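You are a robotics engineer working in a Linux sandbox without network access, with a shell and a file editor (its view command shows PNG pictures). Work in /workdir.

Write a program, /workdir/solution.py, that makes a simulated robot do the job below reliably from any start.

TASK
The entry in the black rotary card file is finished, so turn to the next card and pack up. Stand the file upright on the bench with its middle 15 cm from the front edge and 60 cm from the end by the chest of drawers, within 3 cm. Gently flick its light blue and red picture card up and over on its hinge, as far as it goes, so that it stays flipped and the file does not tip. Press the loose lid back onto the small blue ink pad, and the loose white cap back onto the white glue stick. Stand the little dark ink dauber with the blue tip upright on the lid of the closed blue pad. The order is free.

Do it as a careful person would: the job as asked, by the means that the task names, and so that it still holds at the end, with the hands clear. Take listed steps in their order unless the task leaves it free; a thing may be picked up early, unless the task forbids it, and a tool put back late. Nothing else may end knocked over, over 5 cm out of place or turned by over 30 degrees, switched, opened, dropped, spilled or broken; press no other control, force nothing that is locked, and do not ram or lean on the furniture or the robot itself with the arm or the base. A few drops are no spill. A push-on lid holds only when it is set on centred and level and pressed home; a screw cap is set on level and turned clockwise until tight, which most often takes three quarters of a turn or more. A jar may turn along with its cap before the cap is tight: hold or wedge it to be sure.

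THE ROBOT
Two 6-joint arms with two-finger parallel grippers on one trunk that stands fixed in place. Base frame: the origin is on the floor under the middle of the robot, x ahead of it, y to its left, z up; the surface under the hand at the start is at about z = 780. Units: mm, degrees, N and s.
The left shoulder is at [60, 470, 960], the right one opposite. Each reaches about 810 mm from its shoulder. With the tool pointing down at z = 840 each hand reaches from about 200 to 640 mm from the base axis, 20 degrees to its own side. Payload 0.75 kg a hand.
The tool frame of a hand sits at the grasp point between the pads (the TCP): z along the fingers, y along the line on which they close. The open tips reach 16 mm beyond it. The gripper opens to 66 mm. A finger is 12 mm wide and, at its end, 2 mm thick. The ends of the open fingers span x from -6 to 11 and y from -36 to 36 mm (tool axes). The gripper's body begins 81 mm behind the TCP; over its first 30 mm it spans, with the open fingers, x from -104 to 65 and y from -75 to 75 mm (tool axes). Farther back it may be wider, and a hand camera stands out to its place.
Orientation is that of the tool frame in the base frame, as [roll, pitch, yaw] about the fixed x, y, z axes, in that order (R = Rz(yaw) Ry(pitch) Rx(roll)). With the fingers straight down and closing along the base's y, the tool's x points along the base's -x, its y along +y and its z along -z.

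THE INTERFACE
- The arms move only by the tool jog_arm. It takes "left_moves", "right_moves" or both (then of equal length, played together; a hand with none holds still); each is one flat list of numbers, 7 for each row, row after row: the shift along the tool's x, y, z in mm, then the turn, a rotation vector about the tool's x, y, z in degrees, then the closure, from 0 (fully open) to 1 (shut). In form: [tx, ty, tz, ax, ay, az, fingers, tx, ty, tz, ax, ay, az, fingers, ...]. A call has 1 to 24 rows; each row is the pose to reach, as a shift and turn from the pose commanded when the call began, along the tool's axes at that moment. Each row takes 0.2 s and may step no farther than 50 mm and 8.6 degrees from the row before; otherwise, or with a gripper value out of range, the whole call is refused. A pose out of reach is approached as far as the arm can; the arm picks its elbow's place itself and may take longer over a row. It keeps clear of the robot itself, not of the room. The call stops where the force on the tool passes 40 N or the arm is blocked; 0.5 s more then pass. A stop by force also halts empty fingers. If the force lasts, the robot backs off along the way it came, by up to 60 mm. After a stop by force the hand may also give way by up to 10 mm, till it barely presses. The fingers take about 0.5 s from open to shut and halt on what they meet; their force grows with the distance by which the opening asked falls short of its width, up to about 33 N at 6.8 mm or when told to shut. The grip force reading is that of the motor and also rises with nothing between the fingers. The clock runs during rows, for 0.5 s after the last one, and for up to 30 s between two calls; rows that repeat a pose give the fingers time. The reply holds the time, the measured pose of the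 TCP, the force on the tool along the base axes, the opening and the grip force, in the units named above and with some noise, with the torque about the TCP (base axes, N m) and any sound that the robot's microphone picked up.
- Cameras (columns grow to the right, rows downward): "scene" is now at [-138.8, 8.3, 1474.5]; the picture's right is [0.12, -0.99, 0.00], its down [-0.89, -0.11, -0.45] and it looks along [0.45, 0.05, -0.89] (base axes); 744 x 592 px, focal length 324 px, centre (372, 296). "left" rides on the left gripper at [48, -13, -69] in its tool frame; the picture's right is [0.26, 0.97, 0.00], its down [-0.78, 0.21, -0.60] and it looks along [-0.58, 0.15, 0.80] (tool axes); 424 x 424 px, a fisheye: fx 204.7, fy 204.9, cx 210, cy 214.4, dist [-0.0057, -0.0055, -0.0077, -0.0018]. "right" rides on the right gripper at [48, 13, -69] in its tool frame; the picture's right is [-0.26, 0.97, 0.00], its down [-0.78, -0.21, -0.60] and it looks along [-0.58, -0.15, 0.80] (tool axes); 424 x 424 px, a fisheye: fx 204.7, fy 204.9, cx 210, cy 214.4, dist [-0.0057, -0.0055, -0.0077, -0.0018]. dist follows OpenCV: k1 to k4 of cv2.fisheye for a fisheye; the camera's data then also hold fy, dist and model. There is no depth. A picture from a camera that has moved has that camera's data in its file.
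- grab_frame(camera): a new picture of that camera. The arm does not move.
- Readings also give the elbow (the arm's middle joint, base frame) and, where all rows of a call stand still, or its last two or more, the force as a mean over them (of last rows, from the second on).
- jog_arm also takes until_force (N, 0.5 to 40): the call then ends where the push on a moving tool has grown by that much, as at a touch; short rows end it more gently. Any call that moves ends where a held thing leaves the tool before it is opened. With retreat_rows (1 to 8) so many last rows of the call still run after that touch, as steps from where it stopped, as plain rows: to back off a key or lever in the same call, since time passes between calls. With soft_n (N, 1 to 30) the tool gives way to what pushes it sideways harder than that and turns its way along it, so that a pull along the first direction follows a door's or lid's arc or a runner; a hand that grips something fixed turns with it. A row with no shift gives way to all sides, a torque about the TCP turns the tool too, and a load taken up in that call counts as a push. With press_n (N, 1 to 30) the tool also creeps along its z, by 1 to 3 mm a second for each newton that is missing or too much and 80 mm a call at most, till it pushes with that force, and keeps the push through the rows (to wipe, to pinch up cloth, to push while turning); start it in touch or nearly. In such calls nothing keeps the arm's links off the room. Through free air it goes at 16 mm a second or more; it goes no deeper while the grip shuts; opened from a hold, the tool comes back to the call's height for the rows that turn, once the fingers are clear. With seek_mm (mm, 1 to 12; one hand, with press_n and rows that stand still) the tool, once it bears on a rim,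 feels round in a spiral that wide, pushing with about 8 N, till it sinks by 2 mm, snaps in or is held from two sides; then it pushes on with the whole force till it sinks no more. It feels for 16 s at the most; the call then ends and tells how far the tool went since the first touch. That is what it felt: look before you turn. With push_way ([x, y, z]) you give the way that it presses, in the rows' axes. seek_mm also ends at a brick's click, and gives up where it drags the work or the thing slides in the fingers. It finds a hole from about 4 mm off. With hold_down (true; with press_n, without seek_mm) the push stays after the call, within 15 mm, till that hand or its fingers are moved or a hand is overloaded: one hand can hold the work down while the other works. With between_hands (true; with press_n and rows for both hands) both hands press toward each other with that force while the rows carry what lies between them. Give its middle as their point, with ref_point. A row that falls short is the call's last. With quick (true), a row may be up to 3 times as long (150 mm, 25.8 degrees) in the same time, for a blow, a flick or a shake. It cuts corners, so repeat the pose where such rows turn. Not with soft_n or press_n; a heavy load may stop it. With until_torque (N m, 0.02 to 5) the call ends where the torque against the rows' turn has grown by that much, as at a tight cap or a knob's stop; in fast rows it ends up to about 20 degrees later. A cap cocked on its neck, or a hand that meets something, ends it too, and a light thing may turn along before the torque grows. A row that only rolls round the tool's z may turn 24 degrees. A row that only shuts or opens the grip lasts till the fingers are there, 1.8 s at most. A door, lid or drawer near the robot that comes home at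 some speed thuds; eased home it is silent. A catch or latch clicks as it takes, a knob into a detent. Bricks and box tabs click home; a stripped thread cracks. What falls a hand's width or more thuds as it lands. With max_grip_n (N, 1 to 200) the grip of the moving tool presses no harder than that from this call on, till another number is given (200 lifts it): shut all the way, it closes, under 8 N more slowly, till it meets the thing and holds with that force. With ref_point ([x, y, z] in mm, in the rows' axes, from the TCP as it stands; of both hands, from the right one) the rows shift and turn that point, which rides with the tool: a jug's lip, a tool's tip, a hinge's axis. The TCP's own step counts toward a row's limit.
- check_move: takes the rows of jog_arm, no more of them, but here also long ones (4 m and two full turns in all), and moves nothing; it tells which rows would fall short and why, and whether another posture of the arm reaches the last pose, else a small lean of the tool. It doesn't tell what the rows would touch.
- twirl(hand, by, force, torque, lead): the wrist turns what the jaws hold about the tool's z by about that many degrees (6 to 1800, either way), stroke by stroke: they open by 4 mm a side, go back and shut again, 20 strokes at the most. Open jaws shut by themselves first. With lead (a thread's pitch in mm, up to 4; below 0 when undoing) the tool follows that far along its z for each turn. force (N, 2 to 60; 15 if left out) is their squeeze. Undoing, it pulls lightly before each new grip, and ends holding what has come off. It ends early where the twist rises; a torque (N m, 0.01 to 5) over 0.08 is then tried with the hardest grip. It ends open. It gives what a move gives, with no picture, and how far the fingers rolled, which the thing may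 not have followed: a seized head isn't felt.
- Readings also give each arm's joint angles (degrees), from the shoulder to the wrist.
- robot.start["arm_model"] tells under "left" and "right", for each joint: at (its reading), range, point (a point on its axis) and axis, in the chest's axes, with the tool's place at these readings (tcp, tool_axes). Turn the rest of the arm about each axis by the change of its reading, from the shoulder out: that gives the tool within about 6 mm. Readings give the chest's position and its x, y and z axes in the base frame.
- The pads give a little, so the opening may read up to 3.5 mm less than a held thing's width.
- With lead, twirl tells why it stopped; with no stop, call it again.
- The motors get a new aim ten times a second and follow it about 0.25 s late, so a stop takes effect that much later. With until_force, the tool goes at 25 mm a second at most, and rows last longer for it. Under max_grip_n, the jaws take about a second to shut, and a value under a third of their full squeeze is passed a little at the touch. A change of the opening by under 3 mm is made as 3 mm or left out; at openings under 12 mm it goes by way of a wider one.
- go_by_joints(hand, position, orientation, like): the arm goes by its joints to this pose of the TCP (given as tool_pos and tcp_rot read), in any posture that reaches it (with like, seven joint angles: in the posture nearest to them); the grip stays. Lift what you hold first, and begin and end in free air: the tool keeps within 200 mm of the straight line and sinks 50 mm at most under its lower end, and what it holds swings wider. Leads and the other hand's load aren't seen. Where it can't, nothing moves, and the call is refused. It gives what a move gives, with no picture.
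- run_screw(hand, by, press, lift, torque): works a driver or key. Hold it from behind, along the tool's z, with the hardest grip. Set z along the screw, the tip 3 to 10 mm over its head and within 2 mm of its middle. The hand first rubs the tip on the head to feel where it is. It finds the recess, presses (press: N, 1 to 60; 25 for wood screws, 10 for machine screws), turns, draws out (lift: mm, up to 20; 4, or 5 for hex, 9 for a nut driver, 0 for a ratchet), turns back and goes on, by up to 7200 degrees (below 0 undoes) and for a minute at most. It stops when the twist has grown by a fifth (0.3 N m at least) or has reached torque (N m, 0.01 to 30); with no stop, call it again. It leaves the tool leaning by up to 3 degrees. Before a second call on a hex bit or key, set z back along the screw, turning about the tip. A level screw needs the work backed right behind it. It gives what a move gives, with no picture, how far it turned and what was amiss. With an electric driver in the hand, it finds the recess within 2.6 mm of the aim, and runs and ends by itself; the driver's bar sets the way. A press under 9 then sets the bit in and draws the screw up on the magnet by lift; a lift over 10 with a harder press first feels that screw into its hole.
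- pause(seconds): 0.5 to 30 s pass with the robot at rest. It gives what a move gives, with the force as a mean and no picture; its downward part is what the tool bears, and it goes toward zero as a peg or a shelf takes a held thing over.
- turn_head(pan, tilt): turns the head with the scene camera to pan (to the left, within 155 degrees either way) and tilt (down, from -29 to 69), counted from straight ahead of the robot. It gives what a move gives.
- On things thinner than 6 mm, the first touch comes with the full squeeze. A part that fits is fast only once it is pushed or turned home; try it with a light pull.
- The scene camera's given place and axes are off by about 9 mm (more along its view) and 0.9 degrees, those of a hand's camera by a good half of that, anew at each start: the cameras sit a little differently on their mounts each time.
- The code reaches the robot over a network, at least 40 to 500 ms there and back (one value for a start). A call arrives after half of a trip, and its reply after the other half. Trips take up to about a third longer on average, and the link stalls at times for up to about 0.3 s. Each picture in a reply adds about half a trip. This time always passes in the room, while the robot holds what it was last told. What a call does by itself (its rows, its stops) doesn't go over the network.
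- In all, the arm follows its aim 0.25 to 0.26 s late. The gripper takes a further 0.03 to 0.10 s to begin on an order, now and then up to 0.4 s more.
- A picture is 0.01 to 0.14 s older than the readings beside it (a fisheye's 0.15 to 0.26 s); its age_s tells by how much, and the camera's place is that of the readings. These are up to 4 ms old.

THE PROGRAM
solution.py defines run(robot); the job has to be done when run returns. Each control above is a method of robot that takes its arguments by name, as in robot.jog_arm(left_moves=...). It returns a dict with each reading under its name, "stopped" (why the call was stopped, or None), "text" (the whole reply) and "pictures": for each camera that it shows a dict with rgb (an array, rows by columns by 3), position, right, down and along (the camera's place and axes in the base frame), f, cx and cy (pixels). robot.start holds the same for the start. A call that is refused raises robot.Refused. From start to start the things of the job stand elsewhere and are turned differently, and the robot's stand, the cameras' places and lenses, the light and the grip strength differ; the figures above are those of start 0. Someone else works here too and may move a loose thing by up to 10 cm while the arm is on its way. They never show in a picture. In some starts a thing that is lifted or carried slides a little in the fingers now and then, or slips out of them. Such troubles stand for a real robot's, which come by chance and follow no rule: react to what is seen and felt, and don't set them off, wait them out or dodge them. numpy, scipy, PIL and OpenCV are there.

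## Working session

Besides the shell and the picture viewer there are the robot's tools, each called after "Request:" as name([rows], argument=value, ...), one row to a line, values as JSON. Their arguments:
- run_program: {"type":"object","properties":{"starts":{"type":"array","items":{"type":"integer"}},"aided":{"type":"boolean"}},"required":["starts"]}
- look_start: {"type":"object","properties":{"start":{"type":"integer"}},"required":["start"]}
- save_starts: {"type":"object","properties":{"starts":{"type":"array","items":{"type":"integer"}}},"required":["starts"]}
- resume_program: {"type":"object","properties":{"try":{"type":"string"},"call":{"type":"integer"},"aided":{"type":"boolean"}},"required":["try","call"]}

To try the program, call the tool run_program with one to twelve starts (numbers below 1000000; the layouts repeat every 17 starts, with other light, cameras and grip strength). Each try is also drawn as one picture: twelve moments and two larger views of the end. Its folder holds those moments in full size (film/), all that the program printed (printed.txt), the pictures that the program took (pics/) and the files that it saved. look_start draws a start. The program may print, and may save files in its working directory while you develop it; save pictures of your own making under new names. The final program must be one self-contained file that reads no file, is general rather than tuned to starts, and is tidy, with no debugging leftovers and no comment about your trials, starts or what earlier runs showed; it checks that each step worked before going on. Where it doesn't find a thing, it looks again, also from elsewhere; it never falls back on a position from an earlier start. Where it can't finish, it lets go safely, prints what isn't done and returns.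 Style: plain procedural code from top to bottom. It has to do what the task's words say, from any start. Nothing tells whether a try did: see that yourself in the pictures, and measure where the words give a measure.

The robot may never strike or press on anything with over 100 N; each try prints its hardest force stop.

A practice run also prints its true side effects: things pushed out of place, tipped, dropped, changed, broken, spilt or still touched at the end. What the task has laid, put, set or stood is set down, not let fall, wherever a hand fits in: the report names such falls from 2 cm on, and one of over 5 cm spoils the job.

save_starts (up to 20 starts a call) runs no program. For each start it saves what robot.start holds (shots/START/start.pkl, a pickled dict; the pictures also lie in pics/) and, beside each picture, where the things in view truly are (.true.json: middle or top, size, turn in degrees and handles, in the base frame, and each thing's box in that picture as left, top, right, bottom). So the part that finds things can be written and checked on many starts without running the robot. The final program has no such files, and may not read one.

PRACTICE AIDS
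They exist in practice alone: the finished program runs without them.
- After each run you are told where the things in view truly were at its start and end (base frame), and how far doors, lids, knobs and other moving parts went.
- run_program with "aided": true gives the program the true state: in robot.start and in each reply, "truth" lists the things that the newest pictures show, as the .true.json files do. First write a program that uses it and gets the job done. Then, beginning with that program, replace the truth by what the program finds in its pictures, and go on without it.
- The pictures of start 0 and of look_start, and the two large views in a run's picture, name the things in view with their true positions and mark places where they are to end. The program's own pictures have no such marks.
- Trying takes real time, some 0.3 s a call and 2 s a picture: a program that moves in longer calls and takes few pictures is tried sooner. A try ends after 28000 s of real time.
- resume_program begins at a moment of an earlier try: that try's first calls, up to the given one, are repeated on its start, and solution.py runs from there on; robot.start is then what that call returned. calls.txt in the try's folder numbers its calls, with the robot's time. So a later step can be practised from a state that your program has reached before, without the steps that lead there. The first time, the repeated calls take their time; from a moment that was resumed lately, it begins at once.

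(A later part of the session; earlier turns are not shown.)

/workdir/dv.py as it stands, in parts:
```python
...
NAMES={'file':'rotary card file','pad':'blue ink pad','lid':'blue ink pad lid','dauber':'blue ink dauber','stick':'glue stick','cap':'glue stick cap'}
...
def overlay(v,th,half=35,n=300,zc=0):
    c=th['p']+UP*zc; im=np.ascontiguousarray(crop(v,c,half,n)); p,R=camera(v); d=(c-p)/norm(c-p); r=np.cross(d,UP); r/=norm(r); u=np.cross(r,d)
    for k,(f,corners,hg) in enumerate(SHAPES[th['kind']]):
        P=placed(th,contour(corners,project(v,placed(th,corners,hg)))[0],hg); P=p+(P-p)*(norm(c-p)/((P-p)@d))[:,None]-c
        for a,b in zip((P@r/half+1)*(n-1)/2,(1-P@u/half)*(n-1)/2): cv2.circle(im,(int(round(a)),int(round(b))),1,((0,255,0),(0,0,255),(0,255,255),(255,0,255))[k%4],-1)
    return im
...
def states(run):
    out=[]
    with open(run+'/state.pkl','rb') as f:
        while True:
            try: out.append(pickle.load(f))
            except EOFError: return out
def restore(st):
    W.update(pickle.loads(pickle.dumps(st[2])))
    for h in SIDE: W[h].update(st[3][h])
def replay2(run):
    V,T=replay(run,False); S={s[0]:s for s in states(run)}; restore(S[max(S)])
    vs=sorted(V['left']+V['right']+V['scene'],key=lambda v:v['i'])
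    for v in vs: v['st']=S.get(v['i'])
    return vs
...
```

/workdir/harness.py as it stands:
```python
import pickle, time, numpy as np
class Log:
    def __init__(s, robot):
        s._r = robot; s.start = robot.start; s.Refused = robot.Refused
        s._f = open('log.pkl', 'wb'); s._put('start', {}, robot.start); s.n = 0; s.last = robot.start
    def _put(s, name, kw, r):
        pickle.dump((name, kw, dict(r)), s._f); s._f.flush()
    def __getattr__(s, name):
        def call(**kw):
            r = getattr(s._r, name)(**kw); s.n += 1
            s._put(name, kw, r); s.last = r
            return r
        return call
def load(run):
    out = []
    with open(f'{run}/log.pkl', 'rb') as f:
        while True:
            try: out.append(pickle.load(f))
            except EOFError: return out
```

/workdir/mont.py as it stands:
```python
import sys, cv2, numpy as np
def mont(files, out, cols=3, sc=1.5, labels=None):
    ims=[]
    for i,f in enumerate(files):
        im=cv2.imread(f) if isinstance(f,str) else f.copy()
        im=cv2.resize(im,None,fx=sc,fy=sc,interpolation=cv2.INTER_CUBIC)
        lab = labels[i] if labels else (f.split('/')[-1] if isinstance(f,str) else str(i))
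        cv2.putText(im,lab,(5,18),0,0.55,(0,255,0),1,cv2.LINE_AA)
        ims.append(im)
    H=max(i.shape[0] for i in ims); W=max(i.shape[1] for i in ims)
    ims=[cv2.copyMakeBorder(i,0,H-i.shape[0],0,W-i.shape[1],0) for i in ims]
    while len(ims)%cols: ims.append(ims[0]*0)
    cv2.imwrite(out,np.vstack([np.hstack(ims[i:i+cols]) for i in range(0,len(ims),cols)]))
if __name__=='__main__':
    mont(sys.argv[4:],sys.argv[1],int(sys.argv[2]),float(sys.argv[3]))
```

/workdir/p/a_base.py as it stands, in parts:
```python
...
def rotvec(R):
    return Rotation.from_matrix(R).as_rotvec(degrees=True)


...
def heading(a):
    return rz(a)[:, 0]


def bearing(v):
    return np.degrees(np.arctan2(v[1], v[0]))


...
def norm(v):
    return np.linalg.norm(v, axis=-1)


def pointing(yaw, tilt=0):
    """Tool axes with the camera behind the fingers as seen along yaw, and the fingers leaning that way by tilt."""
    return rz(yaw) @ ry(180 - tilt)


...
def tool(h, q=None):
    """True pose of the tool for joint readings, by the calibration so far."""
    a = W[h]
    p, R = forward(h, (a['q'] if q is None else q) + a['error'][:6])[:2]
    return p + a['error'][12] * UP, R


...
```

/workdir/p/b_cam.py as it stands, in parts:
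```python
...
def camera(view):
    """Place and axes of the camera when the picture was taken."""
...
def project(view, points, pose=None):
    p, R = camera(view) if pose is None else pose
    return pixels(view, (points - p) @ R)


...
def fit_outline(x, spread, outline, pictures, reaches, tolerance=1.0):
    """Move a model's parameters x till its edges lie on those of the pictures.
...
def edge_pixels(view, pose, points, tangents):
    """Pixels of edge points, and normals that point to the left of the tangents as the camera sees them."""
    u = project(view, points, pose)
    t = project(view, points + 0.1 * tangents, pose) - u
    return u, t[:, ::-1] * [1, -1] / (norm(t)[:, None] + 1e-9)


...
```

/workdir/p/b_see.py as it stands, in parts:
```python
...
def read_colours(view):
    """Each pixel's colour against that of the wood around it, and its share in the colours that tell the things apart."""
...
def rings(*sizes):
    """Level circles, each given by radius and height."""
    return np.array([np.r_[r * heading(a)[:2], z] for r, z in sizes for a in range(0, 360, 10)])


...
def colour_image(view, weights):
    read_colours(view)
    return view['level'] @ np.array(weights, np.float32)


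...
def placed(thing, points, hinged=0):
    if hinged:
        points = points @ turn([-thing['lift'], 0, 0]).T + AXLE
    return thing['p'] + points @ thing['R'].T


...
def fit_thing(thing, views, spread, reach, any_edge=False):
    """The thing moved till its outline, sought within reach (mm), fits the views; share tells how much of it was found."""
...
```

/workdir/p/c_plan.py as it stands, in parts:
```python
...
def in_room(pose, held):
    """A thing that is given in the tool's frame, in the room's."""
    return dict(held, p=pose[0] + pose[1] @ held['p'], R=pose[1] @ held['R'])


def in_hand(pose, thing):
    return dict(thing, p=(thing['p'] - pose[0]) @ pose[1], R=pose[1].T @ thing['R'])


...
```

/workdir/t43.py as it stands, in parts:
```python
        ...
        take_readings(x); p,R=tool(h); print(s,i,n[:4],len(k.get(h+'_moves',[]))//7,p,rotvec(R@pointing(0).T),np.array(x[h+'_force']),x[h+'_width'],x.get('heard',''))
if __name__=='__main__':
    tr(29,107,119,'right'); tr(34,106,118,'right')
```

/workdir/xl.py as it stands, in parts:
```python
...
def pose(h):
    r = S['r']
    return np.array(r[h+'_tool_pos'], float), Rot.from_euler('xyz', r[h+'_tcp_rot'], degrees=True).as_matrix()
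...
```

```bash
cd /workdir; cat > t46.py <<'E'
from dv import *
np.set_printoptions(precision=1)
def heldtrace(run,name,h,i0=0,i1=999):
    vs=replay2(run); S=states(run); SS={s[0]:s for s in S}
    for k,v in enumerate(vs):
        if v['hand']!=h or not v['st'] or not i0<=v['i']<=i1: continue
        restore(v['st']); held=W[h]['held']
        if not held or held['name']!=name: continue
        T=v['T']; c=np.array(T[NAMES[name]]['centre'],float); pose=tool(h,v['q'])
        me=placed(in_room(pose,held),np.array([0,0,{'cap':17,'lid':5,'dauber':13,'file':37}[name]]))
        b={'cap':'stick','lid':'pad','dauber':'lid'}.get(name); 
        tb=np.array(T[NAMES[b]]['centre'],float); eb=(W['things'][b]['p']-tb)[:2] if b in W['things'] else None
        print(v['i'],'tool',pose[0],'held',held['p'],rotvec(held['R']@pointing(0,0)),'est-true',me-c,'base err',eb,'seen' in held and '%.2f'%held['seen']['share'],v['width'])
if __name__=='__main__':
  for s in (50,52,57,60):
    print(s); heldtrace(f'runs/011_start{s}','cap','right')
E
python t46.py | cut -c1-180
```

```text
50
87 tool [ 431.5 -170.0  815.6] held [ 10.8   0.0  34.7] [-0.1 23.9  0.0] est-true [ 5.7  0.8 -0.5] base err [ 2.6 -0.9] False 30.7
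89 tool [ 430.8 -171.3  829.3] held [ 10.8   0.0  34.7] [-0.1 23.9  0.0] est-true [ 6.0  0.5 -0.8] base err [ 2.6 -0.9] 0.92 30.7
91 tool [ 601.4 -269.1  944.1] held [ 10.8   0.0  34.7] [-0.1 23.9  0.0] est-true [ 4.5 -0.3 -1.0] base err [ 2.6 -0.9] 0.92 30.7
93 tool [ 601.4 -300.1  934.2] held [ 10.8   0.0  34.7] [-0.1 23.9  0.0] est-true [ 4.4 -0.2 -0.9] base err [ 2.5 -1.3] 0.92 30.7
103 tool [ 595.9 -272.7  950.0] held [ 10.8   0.0  34.7] [-0.1 23.9  0.0] est-true [ 5.1  0.2 -1.0] base err [ 2.5 -1.3] 0.92 30.7
105 tool [ 600.8 -301.3  931.8] held [ 10.8   0.0  34.7] [-0.1 23.9  0.0] est-true [ 4.7 -0.4 -1.4] base err [ 2.3 -0.9] 0.92 30.7
112 tool [ 594.9 -271.3  948.6] held [ 10.8   0.0  34.7] [-0.1 23.9  0.0] est-true [ 5.0 -0.3 -0.4] base err [ 2.3 -0.9] 0.92 30.7
114 tool [ 602.1 -301.0  935.8] held [ 10.8   0.0  34.7] [-0.1 23.9  0.0] est-true [ 5.2 -0.0 -1.2] base err [ 2.6 -0.8] 0.92 30.7
136 tool [ 556.6 -220.7  815.0] held [ 12.1   0.0  34.6] [ -3.3  24.0 -14.9] est-true [ 3.8 -0.8 -1.5] base err [ 2.6 -0.8] False 29.5
138 tool [ 557.1 -220.7  829.0] held [ 12.1   0.0  34.6] [ -3.3  24.0 -14.9] est-true [ 3.4 -0.8 -1.5] base err [ 2.6 -0.8] 0.94 29.5
140 tool [ 603.8 -269.9  946.9] held [ 12.1   0.0  34.6] [ -3.3  24.0 -14.9] est-true [ 3.0 -1.0 -1.6] base err [ 2.6 -0.8] 0.94 29.5
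142 tool [ 603.1 -300.8  936.2] held [ 12.1   0.0  34.6] [ -3.3  24.0 -14.9] est-true [ 3.3 -0.9 -1.3] base err [ 2.0 -1.5] 0.94 29.5
52
91 tool [ 374.4 -122.8  815.2] held [ 10.8   0.0  35.3] [ 0.0 23.9 -0.1] est-true [-1.2 -2.8 -1.4] base err [-3.2 -3.8] False 30.8
93 tool [ 373.8 -124.1  828.5] held [ 10.8   0.0  35.3] [ 0.0 23.9 -0.1] est-true [-0.8 -3.1 -1.2] base err [-3.2 -3.8] 0.97 30.8
95 tool [492.6 -75.7 945.9] held [ 10.8   0.0  35.3] [ 0.0 23.9 -0.1] est-true [-1.6 -3.6 -1.8] base err [-3.2 -3.8] 0.97 30.8
97 tool [ 507.3 -102.6  936.3] held [10.1 -0.0 37.0] [ 0.2 21.8 -0.1] est-true [-1.1 -2.5 -2.8] base err [-2.1 -3.7] 0.85 30.8
109 tool [524.2 -88.0 950.5] held [10.1 -0.0 37.0] [ 0.2 21.8 -0.1] est-true [-0.8 -1.9 -2.5] base err [-2.1 -3.7] 0.85 30.8
111 tool [ 508.8 -101.6  936.9] held [10.1 -0.0 37.0] [ 0.2 21.8 -0.1] est-true [-1.2 -2.5 -3.2] base err [-2.5 -3.7] 0.85 30.8
118 tool [523.0 -88.6 950.5] held [10.1 -0.0 37.0] [ 0.2 21.8 -0.1] est-true [-1.0 -2.5 -3.5] base err [-2.5 -2.7] 0.85 30.8
120 tool [ 508.6 -101.9  935.2] held [10.1 -0.0 37.0] [ 0.2 21.8 -0.1] est-true [-0.4 -2.8 -2.9] base err [-3.0 -3.2] 0.85 30.8
141 tool [ 467.1 -143.0  814.4] held [ 10.4   0.0  34.3] [ -6.3  23.3 -29.6] est-true [-1.7 -2.9 -1.3] base err [-3.0 -3.2] False 29.9
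143 tool [ 468.1 -142.3  829.6] held [ 10.4   0.0  34.3] [ -6.3  23.3 -29.6] est-true [-1.7 -3.2 -1.0] base err [-3.0 -3.2] 0.98 29.9
145 tool [492.3 -74.9 944.8] held [ 10.4   0.0  34.3] [ -6.3  23.3 -29.6] est-true [-0.9 -2.7 -1.9] base err [-3.0 -3.2] 0.98 29.9
147 tool [ 507.6 -102.3  933.9] held [ 10.4   0.0  34.3] [ -6.3  23.3 -29.6] est-true [-1.5 -3.1 -1.7] base err [-2.4 -3.9] 0.98 29.7
57
133 tool [ 379.9 -166.2  812.9] held [  2.4   0.0  34.2] [ 0.1 -0.1 44.8] est-true [-0.9  2.2 -1.3] base err [-2.7  0.6] False 30.8
135 tool [ 379.0 -166.6  828.0] held [  2.4   0.0  34.2] [ 0.1 -0.1 44.8] est-true [-1.8  1.8 -1.3] base err [-2.7  0.6] 0.96 30.8
137 tool [ 528.6 -326.2  944.0] held [  2.4   0.0  34.2] [ 0.1 -0.1 44.8] est-true [-0.7  1.9 -0.3] base err [-2.7  0.6] 0.96 30.8
139 tool [ 497.3 -310.4  932.9] held [  2.4   0.0  34.2] [ 0.1 -0.1 44.8] est-true [ 0.0  2.5 -0.3] base err [-2.5  1.0] 0.96 28.7
151 tool [ 529.9 -326.5  945.2] held [ 3.3 -0.0 35.0] [-0.2  0.3 44.8] est-true [-0.9  1.8 -0.8] base err [-2.5  1.0] 0.86 28.6
153 tool [ 499.6 -310.5  933.7] held [ 3.3 -0.0 35.0] [-0.2  0.3 44.8] est-true [-1.2  1.7 -1.3] base err [-2.2  1.1] 0.86 28.6
160 tool [ 530.4 -325.7  945.4] held [ 3.3 -0.0 35.0] [-0.2  0.3 44.8] est-true [-1.4  1.5 -1.6] base err [-2.2  1.1] 0.86 28.6
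162 tool [ 499.9 -307.9  935.5] held [ 3.3 -0.0 35.0] [-0.2  0.3 44.8] est-true [-0.8  1.3 -1.5] base err [-2.6  1.5] 0.86 28.6
189 tool [ 425.1 -218.2  813.1] held [  3.1   0.0  34.0] [ 0.1 -0.1 59.9] est-true [-1.2  1.6 -0.9] base err [-2.6  1.5] False 30.5
191 tool [ 426.1 -218.1  827.8] held [  3.1   0.0  34.0] [ 0.1 -0.1 59.9] est-true [-2.1  1.7 -1.3] base err [-2.6  1.5] 0.98 30.5
193 tool [ 530.7 -326.5  942.2] held [  3.1   0.0  34.0] [ 0.1 -0.1 59.9] est-true [-2.2  1.1  0.1] base err [-2.6  1.5] 0.98 30.5
195 tool [ 501.0 -310.4  933.1] held [  3.1   0.0  34.0] [ 0.1 -0.1 59.9] est-true [-1.9  1.1  0.1] base err [-2.4  1.4] 0.98 30.5
204 tool [ 530.8 -327.4  944.6] held [  3.1   0.0  34.0] [ 0.1 -0.1 59.9] est-true [-2.1  1.2 -0.4] base err [-2.4  1.4] 0.98 30.5
206 tool [ 500.6 -310.2  933.6] held [  3.1   0.0  34.0] [ 0.1 -0.1 59.9] est-true [-2.2  1.3 -0.4] base err [-2.6  1.4] 0.98 30.5
60
101 tool [378.8 -75.2 816.6] held [ 10.2   0.0  35.1] [ 18.7  18.9  88.5] est-true [-0.1 -0.2  0.5] base err [ 0.7 -2.2] False 30.8
103 tool [378.0 -75.0 833.0] held [ 10.2   0.0  35.1] [ 18.7  18.9  88.5] est-true [ 0.0 -0.0 -0.1] base err [ 0.7 -2.2] 0.94 30.8
105 tool [411.2 -10.4 945.5] held [ 10.2   0.0  35.1] [ 18.7  18.9  88.5] est-true [ 1.7 -0.2  0.3] base err [ 0.7 -2.2] 0.94 30.8
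107 tool [434.7 -26.9 936.3] held [ 10.2   0.0  35.1] [ 18.7  18.9  88.5] est-true [ 1.2 -0.6  0.2] base err [-1.8 -3.2] 0.94 30.8
118 tool [414.3  -4.1 948.4] held [ 10.2   0.0  35.1] [ 18.7  18.9  88.5] est-true [ 1.9 -0.7  0.3] base err [-1.8 -3.2] 0.94 30.8
120 tool [435.4 -24.4 935.0] held [ 10.2   0.0  35.1] [ 18.7  18.9  88.5] est-true [ 2.0 -0.9 -0.2] base err [-0.7 -2.4] 0.94 30.8
128 tool [415.1  -3.3 945.3] held [ 10.2   0.0  35.1] [ 18.7  18.9  88.5] est-true [ 1.6 -0.9  0.1] base err [-0.7 -2.4] 0.94 30.8
130 tool [435.2 -24.7 933.7] held [ 10.2   0.0  35.1] [ 18.7  18.9  88.5] est-true [ 1.8 -1.3 -0.4] base err [-1.8 -2.4] 0.94 30.8
160 tool [367.9 -29.6 816.5] held [ 10.9   0.0  34.7] [ 15.8  20.7  73.4] est-true [ 0.6 -0.4  0.5] base err [-1.8 -2.4] False 29.6
162 tool [368.0 -29.1 831.4] held [ 10.9   0.0  34.7] [ 15.8  20.7  73.4] est-true [ 0.8 -1.0  0.4] base err [-1.8 -2.4] 0.84 29.6
164 tool [413.4  -3.8 941.7] held [ 10.9   0.0  34.7] [ 15.8  20.7  73.4] est-true [ 1.5 -0.9 -0.4] base err [-1.8 -2.4] 0.84 29.6
166 tool [436.5 -24.4 934.3] held [ 10.9   0.0  34.7] [ 15.8  20.7  73.4] est-true [ 1.6 -1.4  0.3] base err [-1.7 -2.6] 0.84 29.6
176 tool [415.0  -2.9 947.3] held [ 10.9   0.0  34.7] [ 15.8  20.7  73.4] est-true [ 1.2 -0.8  0.2] base err [-1.7 -2.6] 0.84 29.6
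178 tool [435.3 -23.2 934.3] held [ 10.9   0.0  34.7] [ 15.8  20.7  73.4] est-true [ 1.3 -1.2  0.3] base err [-1.3 -2.0] 0.84 29.6
185 tool [415.7  -3.7 947.7] held [ 10.9   0.0  34.7] [ 15.8  20.7  73.4] est-true [ 1.8 -0.7 -0.4] base err [-1.3 -2.0] 0.84 29.4
187 tool [437.7 -23.9 937.3] held [ 10.9   0.0  34.7] [ 15.8  20.7  73.4] est-true [ 1.8 -1.8  0.2] base err [-1.0 -2.1] 0.84 29.4
273 tool [369.3 -25.9 816.2] held [ 10.4   0.0  34.8] [  3.4  23.7  14.6] est-true [ 1.8 -1.9  0.2] base err [-1.0 -3.1] False 30.0
275 tool [369.6 -25.1 831.3] held [ 10.4   0.0  34.8] [  3.4  23.7  14.6] est-true [ 2.1 -2.1  0.3] base err [-1.0 -3.1] 0.95 30.0
278 tool [414.0  -3.7 945.4] held [ 10.4   0.0  34.8] [  3.4  23.7  14.6] est-true [ 2.2 -1.5  0.3] base err [-1.0 -3.1] 0.95 30.0
280 tool [436.0 -25.0 935.1] held [ 10.4   0.0  34.8] [  3.4  23.7  14.6] est-true [ 1.1 -1.6  0.1] base err [-1.5 -3.2] 0.95 30.0
290 tool [414.7  -3.8 947.7] held [ 10.4   0.0  34.8] [  3.4  23.7  14.6] est-true [ 1.8 -1.5 -0.4] base err [-1.5 -3.2] 0.95 30.0
292 tool [437.8 -24.9 937.1] held [ 10.4   0.0  34.8] [  3.4  23.7  14.6] est-true [ 1.0 -1.6  0.0] base err [-1.6 -3.4] 0.95 30.0
303 tool [415.8  -3.9 945.2] held [ 10.4   0.0  34.8] [  3.4  23.7  14.6] est-true [ 1.9 -1.6  0.1] base err [-1.6 -3.4] 0.95 29.8
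305 tool [436.0 -23.5 936.0] held [ 10.4   0.0  34.8] [  3.4  23.7  14.6] est-true [ 1.1 -1.1 -0.0] base err [-1.5 -2.7] 0.95 29.8
```

```bash
cd /workdir; cat > t47.py <<'E'
from dv import *
np.set_printoptions(precision=1)
HZ={'cap':17,'lid':5,'dauber':13}; BASE={'cap':'stick','lid':'pad','dauber':'lid'}
def episodes(run):
    """for each take of a small thing: look views of it, grasp view, base look view, hover view"""
    vs=[v for v in replay2(run) if v['st'] and v['hand']!='scene']; out=[]
    for k,v in enumerate(vs):
        h=v['hand']; held=v['st'][3][h]['held']
        if held and held['name']!='file' and not vs[k-1]['st'][3][h]['held']:
            n=k
            while n<len(vs) and vs[n]['st'][3][h]['held']: n+=1
            if n-k>=4: out.append(dict(run=run,h=h,name=held['name'],look=vs[k-2],above=vs[k-1],grip=v,lift=vs[k+1],base=vs[k+2],hover=vs[k+3]))
    return out
if __name__=='__main__':
    E=[]
    for run in sorted(glob.glob('runs/01[01]_*')):
        for e in episodes(run):
            for k in ('look','above','grip','lift','base','hover'):
                for f in ('shares','level','clear','wood'): e[k].pop(f,None)
            e['arms']={h:{k:W[h][k] for k in W[h] if k not in ('view','matches')} for h in SIDE}
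            E.append(e)
    pickle.dump(E,open('eps.pkl','wb'))
    print(len(E)); print({k:v for k,v in E[0]['hover']['T'][NAMES['cap']].items()},E[0]['hover']['T'][NAMES['stick']])
E
python t47.py; cat > t48.py <<'E'
from t47 import *
E=pickle.load(open('eps.pkl','rb'))
def setup(e,k):
    for h in SIDE: W[h]=dict(e['arms'][h])
    restore(e[k]['st'])
def true(v,n): return np.array(v['T'][NAMES[n]]['centre'],float)
if __name__=='__main__':
  for name in ('cap','lid'):
    print(name)
    for e in E:
        if e['name']!=name: continue
        h=e['h']; setup(e,'hover'); v=e['hover']; pose=tool(h,v['q']); held=W[h]['held']
        eh=placed(in_room(pose,held),UP*HZ[name])-true(v,name); b=W['things'][BASE[name]]; eb=b['p']+UP*{'cap':53,'lid':6}[name]-true(v,BASE[name])
        y=heading(bearing(pose[1][:,1])); F=np.column_stack([np.cross(y,UP),y,UP])
        tilt=np.degrees(np.arcsin(pose[1][:,2]@F[:,0]))
        def ang(k,top):
            d=camera(e[k])[0]-top; Fy=heading(bearing(tool(h,e[k]['q'])[1][:,1])); return np.array([np.degrees(np.arctan2(-d@np.cross(Fy,UP),d[2])),np.degrees(np.arctan2(d@Fy,d[2])),norm(d)]).round().astype(int)
        print(e['run'][-10:],'tilt %3.0f'%tilt,'rel',(eh-eb)@F,'held',eh@F,'base',eb@F,ang('look',true(e['look'],name)+HZ[name]*UP),ang('base',b['p']+UP*{'cap':105,'lid':12}[name]))
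E
python t48.py
```

```text
78
{'name': 'glue stick cap', 'centre': [580.0, -163.0, 915.0], 'size': [32.0, 32.0, 34.0], 'yaw': -44.0, 'tilt': 0, 'foot_top_z': [898.0, 932.0]} {'name': 'glue stick', 'centre': [583.0, -163.0, 833.0], 'size': [30.0, 30.0, 106.0], 'yaw': 96.0, 'tilt': 0, 'foot_top_z': [780.0, 886.0]}
cap
10_start29 tilt  24 rel [ 1.7 -0.4 -2.4] held [-6.9 -1.9 -2.4] base [-8.6 -1.5  0.1] [ 19   5  77] [  21    7  115]
10_start30 tilt  12 rel [ 1.6 -0.1 -0.4] held [ 2.5  1.2 -0.1] base [ 0.9  1.3  0.3] [ 16  13  98] [  11    9  132]
10_start31 tilt  12 rel [-0.4 -0.1 -1.4] held [-5.3  1.4 -1.1] base [-4.9  1.5  0.3] [  32   10  109] [  15    7  127]
10_start33 tilt  24 rel [ 0.8 -0.1 -2.1] held [ 1.5 -0.7 -2.3] base [ 0.7 -0.6 -0.2] [ 21   7  71] [  15    5  105]
10_start34 tilt  12 rel [ 1.1 -0.3 -1.1] held [-1.2  1.5 -1.6] base [-2.4  1.8 -0.5] [ 15   9  85] [  11    7  113]
10_start35 tilt  24 rel [ 0.4  0.3 -1.6] held [-2.9 -2.6 -1.6] base [-3.4 -2.8 -0.0] [ 16   9  83] [  19    7  119]
10_start36 tilt  12 rel [ 0.7 -0.3 -1.6] held [ 1.8 -2.7 -1.7] base [ 1.1 -2.4 -0.1] [ 14   5  92] [  11    5  130]
10_start37 tilt  -0 rel [ 0.1 -0.0 -1.6] held [-4.4  1.4 -1.5] base [-4.5  1.4  0.1] [ 16  12  97] [   1    8  126]
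10_start38 tilt  12 rel [ 0.6 -0.3 -0.9] held [  5.2 -10.3  -0.6] base [  4.6 -10.0   0.3] [ 25   3  97] [  12    6  122]
10_start39 tilt  12 rel [-0.0 -0.6 -0.4] held [ 2.6 -1.8 -0.1] base [ 2.7 -1.2  0.3] [ 12   9  87] [   9    8  124]
10_start40 tilt  -0 rel [-1.1  0.2 -0.4] held [-4.2  1.7 -0.2] base [-3.1  1.6  0.2] [   9    9  101] [   5    5  137]
10_start49 tilt   0 rel [ 0.1 -0.3 -0.3] held [ 3.7 -4.6 -0.1] base [ 3.6 -4.2  0.2] [ 12   6  90] [   1    5  130]
11_start50 tilt  24 rel [ 1.9  1.0 -0.6] held [ 4.4 -0.2 -0.9] base [ 2.5 -1.2 -0.3] [ 37   3  87] [  36   20  134]
11_start50 tilt  24 rel [ 1.3  0.6 -1.1] held [ 3.3 -0.9 -1.3] base [ 2.0 -1.5 -0.2] [ 37   4  88] [  34   19  134]
11_start51 tilt  12 rel [ 1.4 -0.9 -1.3] held [-0.5  0.7 -1.4] base [-2.0  1.5 -0.2] [ 26  10  90] [ 26  -8 130]
11_start52 tilt  21 rel [ 1.4  0.6 -2.1] held [-2.2 -1.7 -2.8] base [-3.6 -2.3 -0.7] [  39   10  106] [  36   21  151]
11_start52 tilt  24 rel [ 1.1  0.2 -1.1] held [-2.9 -2.0 -1.7] base [-4.0 -2.2 -0.7] [  46    8  118] [  36   22  150]
11_start53 tilt  12 rel [ 0.6 -0.1 -1.6] held [ 1.7 -3.2 -2.2] base [ 1.1 -3.1 -0.6] [ 30   6  88] [  21    5  125]
11_start54 tilt  -0 rel [ 0.0  0.0 -1.5] held [-4.0  1.3 -1.0] base [-4.0  1.3  0.5] [  16    7  100] [  11   17  136]
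11_start55 tilt  12 rel [ 0.8  0.4 -1.4] held [  5.4 -10.2  -1.2] base [  4.6 -10.6   0.2] [ 23   2  94] [  18    6  125]
11_start56 tilt  12 rel [ 0.9  0.4 -0.8] held [ 3.5 -0.8 -0.9] base [ 2.6 -1.1 -0.2] [ 29   9  89] [  21    7  123]
11_start57 tilt  -0 rel [ 3.0  0.2 -0.7] held [ 1.3  2.2 -0.3] base [-1.7  2.0  0.4] [ 20  14  91] [ 14  -6 125]
11_start57 tilt  -0 rel [ 0.3 -0.4 -0.5] held [-1.1  1.9  0.1] base [-1.4  2.3  0.6] [ 17  12  93] [ 13  -7 123]
11_start58 tilt  12 rel [ 1.3 -0.2 -0.3] held [ 4.0  2.2  0.2] base [ 2.7  2.4  0.5] [  35   12  108] [  20    7  131]
11_start59 tilt   0 rel [ 0.7 -0.0 -0.0] held [ 0.4  0.2 -0.1] base [-0.3  0.3 -0.0] [  13    7  103] [  10   18  144]
11_start60 tilt  24 rel [ 3.8 -1.3  0.6] held [ 0.1 -1.4  0.2] base [-3.7 -0.1 -0.4] [ 35   6  91] [  33   20  133]
11_start60 tilt  24 rel [ 3.2 -1.5  0.6] held [ 0.1 -2.1  0.3] base [-3.1 -0.7 -0.3] [ 34   5  88] [  35   21  131]
11_start60 tilt  24 rel [ 3.0 -0.7  0.3] held [-0.4 -2.0  0.1] base [-3.3 -1.2 -0.3] [ 33   6  88] [  34   20  134]
11_start61 tilt  -0 rel [ 0.7  0.2 -1.1] held [-9.3  0.7 -1.3] base [-10.0   0.5  -0.2] [  18    8  105] [  12   17  144]
lid
10_start29 tilt   0 rel [-0.5 -0.2 -0.8] held [-3.8 -5.0 -0.6] base [-3.4 -4.8  0.2] [ 10  -6 108] [  6  -2 117]
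10_start30 tilt -24 rel [ 0.4 -0.1 -0.7] held [ 2.6  0.9 -0.3] base [ 2.2  1.1  0.4] [  3  -4 110] [-25  -4 129]
10_start31 tilt -12 rel [-1.0 -0.0 -1.3] held [-0.5  5.5 -1.5] base [ 0.5  5.6 -0.2] [  7  -9 121] [ -5  -7 133]
10_start33 tilt  24 rel [-0.7  0.5 -0.5] held [ 0.4  1.4  0.1] base [ 1.1  0.9  0.6] [ 23 -10  83] [ 21 -10  94]
10_start33 tilt  32 rel [-18.9  -6.9 192.9] held [ 0.9  0.5 -0.4] base [  19.9    7.4 -193.4] [ 24 -11  81] [20 -9 94]
10_start34 tilt  12 rel [-0.1  0.0 -0.9] held [-2.5 -6.4 -0.7] base [-2.3 -6.4  0.2] [ 14 -11 106] [ 12  -6 116]
10_start35 tilt  -0 rel [-0.0  0.5 -2.2] held [-1.2 -6.1 -2.2] base [-1.1 -6.6  0.1] [ 15 -10 103] [ -8  -6 106]
10_start36 tilt  -0 rel [ 0.2  0.4 -0.6] held [-2.4  4.3 -0.1] base [-2.6  4.0  0.5] [  6  -3 112] [ -4  -5 124]
10_start37 tilt  12 rel [ 0.1  0.4 -0.6] held [-3.4  0.2 -0.3] base [-3.5 -0.2  0.3] [12 -7 98] [  9  -6 108]
10_start38 tilt   0 rel [ 0.1  0.6 -1.0] held [  4.1 -13.7  -0.7] base [  4.0 -14.3   0.3] [ 16 -11 109] [  0  -4 128]
10_start39 tilt -12 rel [-0.4 -0.3 -0.2] held [-0.2 -2.3 -0.2] base [ 0.2 -2.0  0.0] [  8  -6 113] [-12  -6 126]
10_start40 tilt -11 rel [-0.3  0.1 -0.9] held [-3.3  0.7 -0.2] base [-3.1  0.6  0.6] [  4  -9 113] [   2    6  120]
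10_start49 tilt  12 rel [-0.4 -0.5 -0.3] held [-2.6  2.1  0.8] base [-2.2  2.6  1.1] [12 -6 98] [ 11  -8 109]
11_start50 tilt  24 rel [ 0.3  0.8 -1.0] held [ 1.5  3.1 -0.8] base [ 1.2  2.3  0.2] [ 33  -9 104] [ 27  -8 127]
11_start51 tilt  12 rel [ 0.2  0.2 -2.2] held [-2.3 -6.3 -2.2] base [-2.5 -6.5  0.0] [ 32 -14 104] [ 8 -9 99]
11_start52 tilt  -0 rel [ 0.9  1.1 -1.3] held [-1.2 -4.8 -1.4] base [-2.1 -5.9 -0.1] [ 14  -9 109] [  2  -5 131]
11_start53 tilt  -0 rel [ 0.3  0.3 -0.1] held [ 3.7 -3.7  0.8] base [ 3.4 -4.1  0.9] [  9 -11 106] [ -1  -6 151]
11_start54 tilt  12 rel [ 0.4  0.2 -0.4] held [-2.4  0.3 -0.7] base [-2.8  0.1 -0.3] [ 19  -7 103] [ 27  -7 120]
11_start55 tilt   0 rel [-0.3  1.0 -1.1] held [  4.4 -13.6  -0.5] base [  4.7 -14.6   0.5] [ 17 -13 110] [  1  -6 130]
11_start56 tilt -12 rel [ 0.2 -0.1  0.1] held [ 0.3 -1.5  0.4] base [ 0.1 -1.4  0.3] [  0  -7 104] [-18  -5 135]
11_start57 tilt  11 rel [ 0.4 -0.4 -1.7] held [ 3.9 -1.5 -1.2] base [ 3.5 -1.1  0.6] [ 29  -7 105] [ 25  -5 154]
11_start58 tilt   0 rel [-0.5  0.2  1.1] held [ 3.5  1.6  2.0] base [ 3.9  1.4  0.9] [ 10  -4 108] [  1  -3 131]
11_start59 tilt  12 rel [ 0.4 -0.0 -0.7] held [ 0.8 -0.1 -0.1] base [ 0.4 -0.1  0.5] [ 20  -8 101] [  9  -6 105]
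11_start60 tilt   0 rel [-0.6  0.0 -0.9] held [-2.3 -3.4 -0.4] base [-1.7 -3.4  0.5] [ 13  -5 109] [  2  -3 131]
11_start61 tilt -12 rel [-1.4  0.0 -0.6] held [-1.7  4.8  0.5] base [-0.3  4.8  1.0] [  6  -5 103] [ -7  -4 115]
```

```bash
cd /workdir; cat > t49.py <<'E'
from t48 import *
ims=[];lab=[]
for e in E:
    if e['name']=='cap' and e['run'][-10:] in ('11_start60','11_start50','11_start52') and e['run'][-2:] not in [l[:2] for l in lab]:
        h=e['h']
        setup(e,'above'); ims.append(overlay(e['look'],W['things']['cap'],32,330,17))
        setup(e,'hover'); st=W['things']['stick']; ims.append(overlay(e['base'],st,55,330,70))
        ims.append(overlay(e['hover'],st,55,330,90)); ims.append(cv2.resize(e['hover']['rgb'][...,::-1],(330,330)))
        lab+=[e['run'][-2:]+k for k in (' look',' base',' hover',' full')]
mont(ims,'v/a.png',4,1,lab)
E
python t49.py
```

```text
(no output)
```

View /workdir/v/a.png

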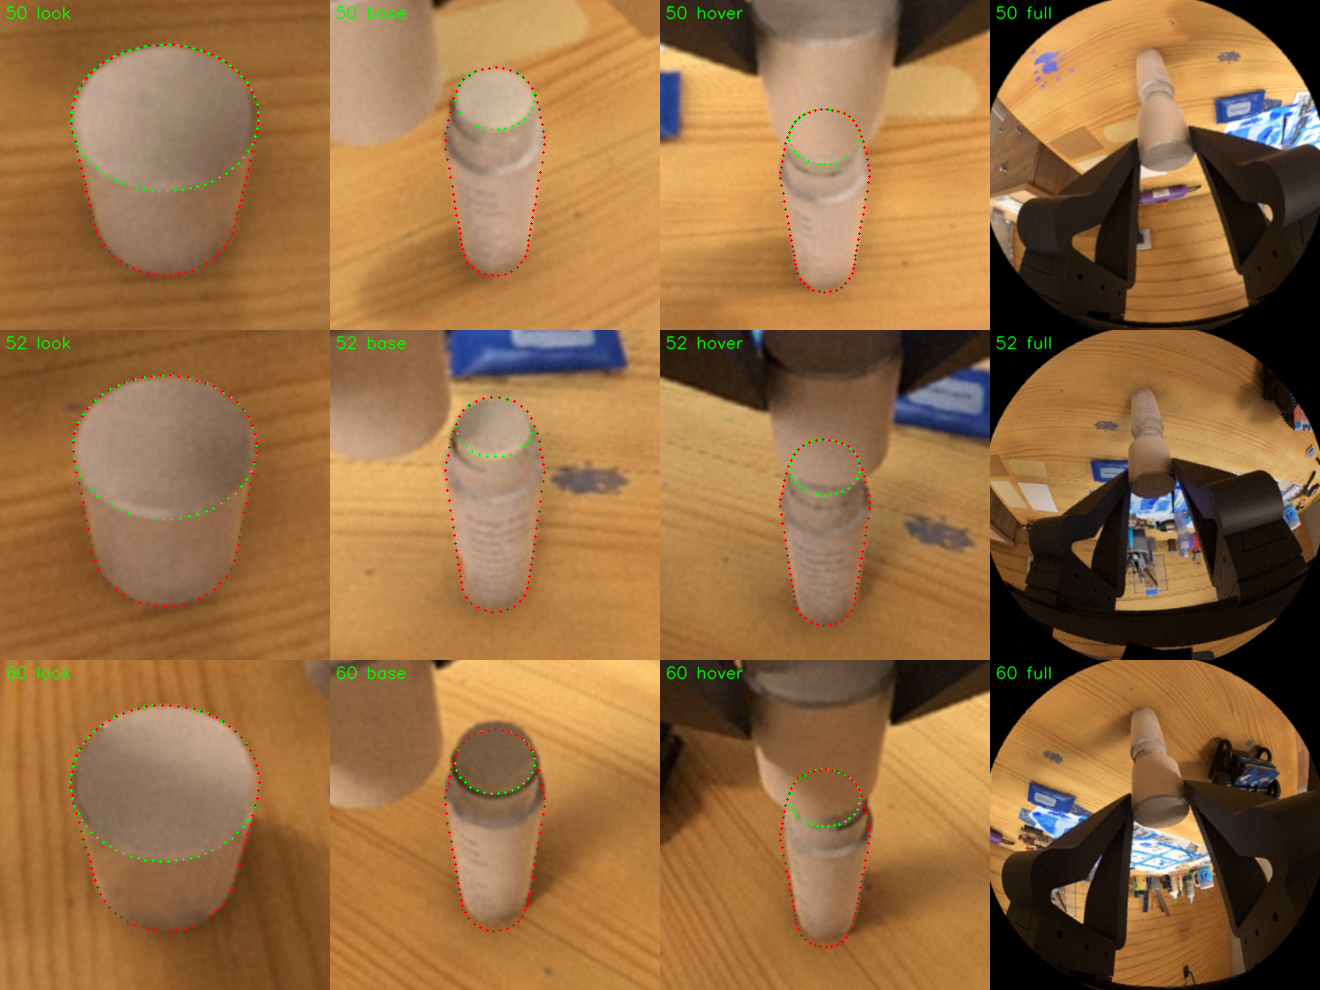

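```bash
cd /workdir; cat > t50.py <<'E'
from t48 import *
def prep(name):
    out=[]
    for e in E:
        if e['name']!=name or (name=='cap' and abs(e['hover']['width']-e['grip']['width'])>1) or e['hover']['st'][2]['things'].get(BASE[name]) is None or norm(true(e['hover'],name)-true(e['hover'],BASE[name]))>150: continue
        for k in ('look','above','grip','lift','base','hover'):
            setup(e,k); v=e[k]
            if k in ('base','hover'): v['held']=W[e['h']]['held']
            read_colours(v); v['shares']=None; v.pop('wood',None)
        setup(e,'above'); e['t0']=W['things'][name]
        setup(e,'hover'); e['b0']=W['things'][BASE[name]]
        out.append(e)
    return out
def rel(e,t,b):
    h=e['h']; name=e['name']; held=in_hand(tool(h,e['grip']['q']),t); held['p'][1]=0
    v=e['hover']; pose=tool(h,v['q'])
    eh=placed(in_room(pose,held),UP*HZ[name])-true(v,name); eb=b['p']+UP*{'cap':53,'lid':6,'dauber':5}[name]-true(v,BASE[name])
    y=heading(bearing(pose[1][:,1])); F=np.column_stack([np.cross(y,UP),y,UP])
    return np.r_[(eh-eb)@F,t['p'][2]-780,b['p'][2]-b['floor'],t['share'],b['share']]
def fits(ES,key,views,sz,anye,reach=2):
    out=[]
    for e in ES:
        setup(e,'grip'); t=dict(e[key]); t['p']=np.r_[t['p'][:2],t['floor']]
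        out.append(fit_thing(t,[e[k] for k in views],[3,3,sz,0.01,0.01,2,2],reach,anye))
    return out
def stat(ES,T,B,tag=''):
    r=[]
    for e,t,b in zip(ES,T,B): setup(e,'grip'); r.append(rel(e,t,b))
    r=np.array(r); print('%-40s'%tag,'mean',r.mean(0).round(2),'sd',r.std(0)[:5].round(2),'max',np.hypot(r[:,0],r[:,1]).max().round(1)); return r
if __name__=='__main__':
    np.set_printoptions(precision=2)
    ES=prep('cap'); print(len(ES))
    T0=[e['t0'] for e in ES]; B0=[e['b0'] for e in ES]; stat(ES,T0,B0,'as run')
    Bs={}
    for views in (('base',),('base','hover')):
      for anye in (0,1):
        for sz in (0.3,1.2,5):
            Bs[views,anye,sz]=B=fits(ES,'b0',views,sz,anye,3); stat(ES,T0,B,f'stick {views} any{anye} sz{sz}')
    B=Bs[('base',),1,1.2]
    for views in (('look',),('look','above'),('above',),('look','above','grip')):
      for anye in (0,1):
        for sz in (0.3,5):
            stat(ES,fits(ES,'t0',views,sz,anye),B,f'cap {views} any{anye} sz{sz}')
E
python t50.py
```

```text
28
as run                                   mean [ 0.93 -0.14 -0.91 -0.75 -0.04  0.97  0.88] sd [ 0.99  0.53  0.62  0.65  0.34] max 3.7
stick ('base',) any0 sz0.3               mean [ 0.97 -0.16 -0.95 -0.75 -0.00  0.97  0.87] sd [ 1.05  0.54  0.67  0.65  0.02] max 4.0
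stick ('base',) any0 sz1.2               mean [ 0.94 -0.14 -0.91 -0.75 -0.04  0.97  0.88] sd [ 1.01  0.54  0.61  0.65  0.27] max 3.8
stick ('base',) any0 sz5                 mean [ 0.83 -0.10 -0.84 -0.75 -0.11  0.97  0.88] sd [ 0.92  0.56  0.98  0.65  1.03] max 3.2
stick ('base',) any1 sz0.3               mean [ 0.82 -0.07 -0.94 -0.75 -0.01  0.97  0.89] sd [ 0.65  0.35  0.67  0.65  0.02] max 2.4
stick ('base',) any1 sz1.2               mean [ 0.81 -0.07 -0.87 -0.75 -0.08  0.97  0.89] sd [ 0.66  0.36  0.58  0.65  0.24] max 2.3
stick ('base',) any1 sz5                 mean [ 0.72 -0.02 -0.46 -0.75 -0.49  0.97  0.89] sd [ 0.78  0.47  0.83  0.65  0.96] max 2.6
stick ('base', 'hover') any0 sz0.3       mean [ 0.83 -0.06 -0.94 -0.75 -0.01  0.97  0.86] sd [ 0.78  0.40  0.67  0.65  0.03] max 2.5
stick ('base', 'hover') any0 sz1.2       mean [ 0.80 -0.06 -0.81 -0.75 -0.14  0.97  0.87] sd [ 0.75  0.42  0.74  0.65  0.42] max 2.8
stick ('base', 'hover') any0 sz5         mean [ 0.69 -0.04 -0.60 -0.75 -0.35  0.97  0.87] sd [ 0.65  0.44  1.31  0.65  1.22] max 2.1
stick ('base', 'hover') any1 sz0.3       mean [ 0.78 -0.04 -0.94 -0.75 -0.01  0.97  0.86] sd [ 0.64  0.42  0.67  0.65  0.02] max 2.3
stick ('base', 'hover') any1 sz1.2       mean [ 0.74 -0.03 -0.81 -0.75 -0.14  0.97  0.87] sd [ 0.63  0.43  0.62  0.65  0.17] max 2.2
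stick ('base', 'hover') any1 sz5         mean [ 0.61  0.02 -0.28 -0.75 -0.67  0.97  0.88] sd [ 0.64  0.45  0.76  0.65  0.69] max 2.2
cap ('look',) any0 sz0.3                 mean [ 0.57 -0.07 -0.24 -0.12 -0.08  0.97  0.89] sd [ 0.65  0.37  0.67  0.12  0.24] max 2.1
cap ('look',) any0 sz5                   mean [ 0.88 -0.07 -1.05 -0.93 -0.08  0.97  0.89] sd [ 0.67  0.36  0.62  0.81  0.24] max 2.3
cap ('look',) any1 sz0.3                 mean [ 0.55 -0.07 -0.28 -0.16 -0.08  0.96  0.89] sd [ 0.65  0.37  0.67  0.11  0.24] max 2.1
cap ('look',) any1 sz5                   mean [ 1.00 -0.07 -1.45 -1.33 -0.08  0.96  0.89] sd [ 0.70  0.36  0.57  0.79  0.24] max 2.5
cap ('look', 'above') any0 sz0.3         mean [ 0.56 -0.07 -0.22 -0.11 -0.08  0.91  0.89] sd [ 0.65  0.37  0.65  0.18  0.24] max 2.1
cap ('look', 'above') any0 sz5           mean [ 0.69 -0.07 -0.54 -0.42 -0.08  0.91  0.89] sd [ 0.68  0.36  0.71  0.83  0.24] max 2.4
cap ('look', 'above') any1 sz0.3         mean [ 0.54 -0.07 -0.29 -0.17 -0.08  0.94  0.89] sd [ 0.65  0.37  0.64  0.17  0.24] max 2.1
cap ('look', 'above') any1 sz5           mean [ 0.83 -0.07 -0.94 -0.82 -0.08  0.94  0.89] sd [ 0.71  0.36  0.74  0.85  0.24] max 2.6
cap ('above',) any0 sz0.3                mean [ 0.55 -0.07 -0.18 -0.07 -0.08  0.85  0.89] sd [ 0.67  0.37  0.66  0.08  0.24] max 2.1
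cap ('above',) any0 sz5                  mean [ 0.96 -0.07 -0.86 -0.74 -0.08  0.86  0.89] sd [ 0.57  0.36  0.51  0.84  0.24] max 2.3
cap ('above',) any1 sz0.3                mean [ 0.44 -0.07 -0.22 -0.10 -0.08  0.91  0.89] sd [ 0.73  0.37  0.67  0.07  0.24] max 2.2
cap ('above',) any1 sz5                  mean [ 1.17 -0.07 -1.29 -1.17 -0.08  0.92  0.89] sd [ 0.60  0.36  0.58  0.83  0.24] max 2.6
cap ('look', 'above', 'grip') any0 sz0.3 mean [ 0.56 -0.07 -0.19 -0.07 -0.08  0.84  0.89] sd [ 0.64  0.37  0.66  0.20  0.24] max 2.1
cap ('look', 'above', 'grip') any0 sz5   mean [ 0.64 -0.07 -0.43 -0.32 -0.08  0.85  0.89] sd [ 0.71  0.36  0.90  1.02  0.24] max 2.5
cap ('look', 'above', 'grip') any1 sz0.3 mean [ 0.55 -0.07 -0.26 -0.14 -0.08  0.89  0.89] sd [ 0.65  0.37  0.63  0.21  0.24] max 2.1
cap ('look', 'above', 'grip') any1 sz5   mean [ 0.58 -0.07 -0.41 -0.30 -0.08  0.90  0.89] sd [ 0.72  0.36  0.95  1.18  0.24] max 2.6
```

```bash
cd /workdir; cat > t51.py <<'E'
from t50 import *
np.set_printoptions(precision=2)
ES=prep('cap')
def shape_fit(e,key,views,make,x0,sp):
    setup(e,'grip'); t=dict(e[key]); t['p']=np.r_[t['p'][:2],780]
    t=fit_thing(t,[e[k] for k in views],[3,3,0.1,.01,.01,2,2],3,True)
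    pics=[dict(view=e[k],pose=camera(e[k]),image=colour_image(e[k],np.eye(3)),rise=0.35,clear=e[k]['clear'],part=j) for k in views for j in range(len(make(x0)))]
    def outline(x,pic,used):
        c=make(x[2:])[pic['part']]+t['p']+[x[0],x[1],0]
        if used is None:
            u=project(pic['view'],c,pic['pose']); hull=cv2.convexHull(u.astype(np.float32),clockwise=False,returnPoints=False).ravel()
            length=np.r_[0,np.cumsum(norm(u[np.roll(hull,-1)]-u[hull])+1e-6)]; n=int(length[-1]/2); at=(np.arange(n)+.5)/n*length[-1]; k=np.searchsorted(length,at)-1
            used=hull[k],np.roll(hull,-1)[k],((at-length[k])/np.diff(length)[k])[:,None]
        a,b,f=used; way=c[b]-c[a]
        u,n=edge_pixels(pic['view'],pic['pose'],c[a]+f*way,way/norm(way)[:,None]); return u,-n,used
    x,H,sh=fit_outline(np.r_[0,0,x0],np.r_[2,2,sp],outline,pics,[3,3,2,2]); return np.r_[x,sh]
mk=lambda x:[rings((x[0],x[1])),rings((x[0],x[1]),(x[2],x[3]),(x[4],0))]
r=np.array([shape_fit(e,'t0',['look'],mk,[15.8,33.5,15.8,31,15.8],[.7,1,.7,.01,.7]) for e in ES]); print(r.mean(0),r.std(0))
mk=lambda x:[rings((x[0],x[1])),rings((x[0],x[1]),(x[2],x[3]),(x[4],x[5]),(x[6],0))]
r=np.array([shape_fit(e,'b0',['base'],mk,[10.7,105.6,12.4,100,15.4,85,15],[.7,1,.7,1,.7,1,.7]) for e in ES]); print(r.mean(0),r.std(0))
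T=fits(ES,'t0',['look'],0.3,1); B=fits(ES,'b0',['base'],0.3,1,3); r=stat(ES,T,B)
for e,x in zip(ES,r): print(e['run'][-10:],x[:3],end=' | ')
ims=[]
for e,b in list(zip(ES,B))[12:24]:
    setup(e,'grip'); ims.append(overlay(e['base'],b,24,330,96))
mont(ims,'v/a.png',4,1)
E
python t51.py
```

```text
[  0.09   0.01  15.61  33.23  15.66  31.00  15.63   0.95] [ 0.12  0.06  0.09  0.24  0.10  0.00  0.17  0.04]
[  0.07  -0.01  10.71 105.42  12.32  99.97  15.39  85.04  14.99   0.89] [ 0.17  0.08  0.12  0.13  0.17  0.08  0.15  0.07  0.22  0.08]
                                         mean [ 0.56 -0.07 -0.35 -0.16 -0.01  0.96  0.89] sd [ 0.61  0.35  0.62  0.11  0.02] max 2.1
10_start29 [ 1.39 -0.37 -1.03] | 10_start30 [ 1.06 -0.18  0.22] | 10_start31 [ 0.31 -0.17 -1.29] | 10_start33 [ 0.59 -0.22 -0.92] | 10_start34 [ 0.76 -0.66 -1.07] | 10_start35 [ 0.34  0.20 -0.37] | 10_start36 [ 0.47 -0.26  0.00] | 10_start37 [ 0.36 -0.11 -1.24] | 10_start38 [ 0.83 -0.36 -0.67] | 10_start39 [-0.22 -0.60  0.18] | 10_start40 [-0.66  0.01  0.17] | 10_start49 [-1.05 -0.05  0.56] | 11_start50 [ 1.94  0.85 -0.52] | 11_start50 [ 0.62  0.45 -0.03] | 11_start51 [ 0.54 -0.71 -1.54] | 11_start52 [ 0.43  0.38 -0.22] | 11_start52 [ 0.46 -0.27 -0.62] | 11_start53 [ 0.50 -0.02 -0.17] | 11_start54 [ 0.17  0.11 -1.35] | 11_start55 [ 0.52  0.37 -0.78] | 11_start56 [ 0.58  0.32  0.08] | 11_start57 [-0.23 -0.47  0.85] | 11_start58 [ 1.16 -0.25 -0.06] | 11_start59 [ 0.27 -0.22  0.67] | 11_start60 [ 1.29 -0.06 -0.38] | 11_start60 [ 1.18 -0.12 -0.25] | 11_start60 [ 1.02  0.36 -0.21] | 11_start61 [ 0.99  0.03  0.16] | 
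```

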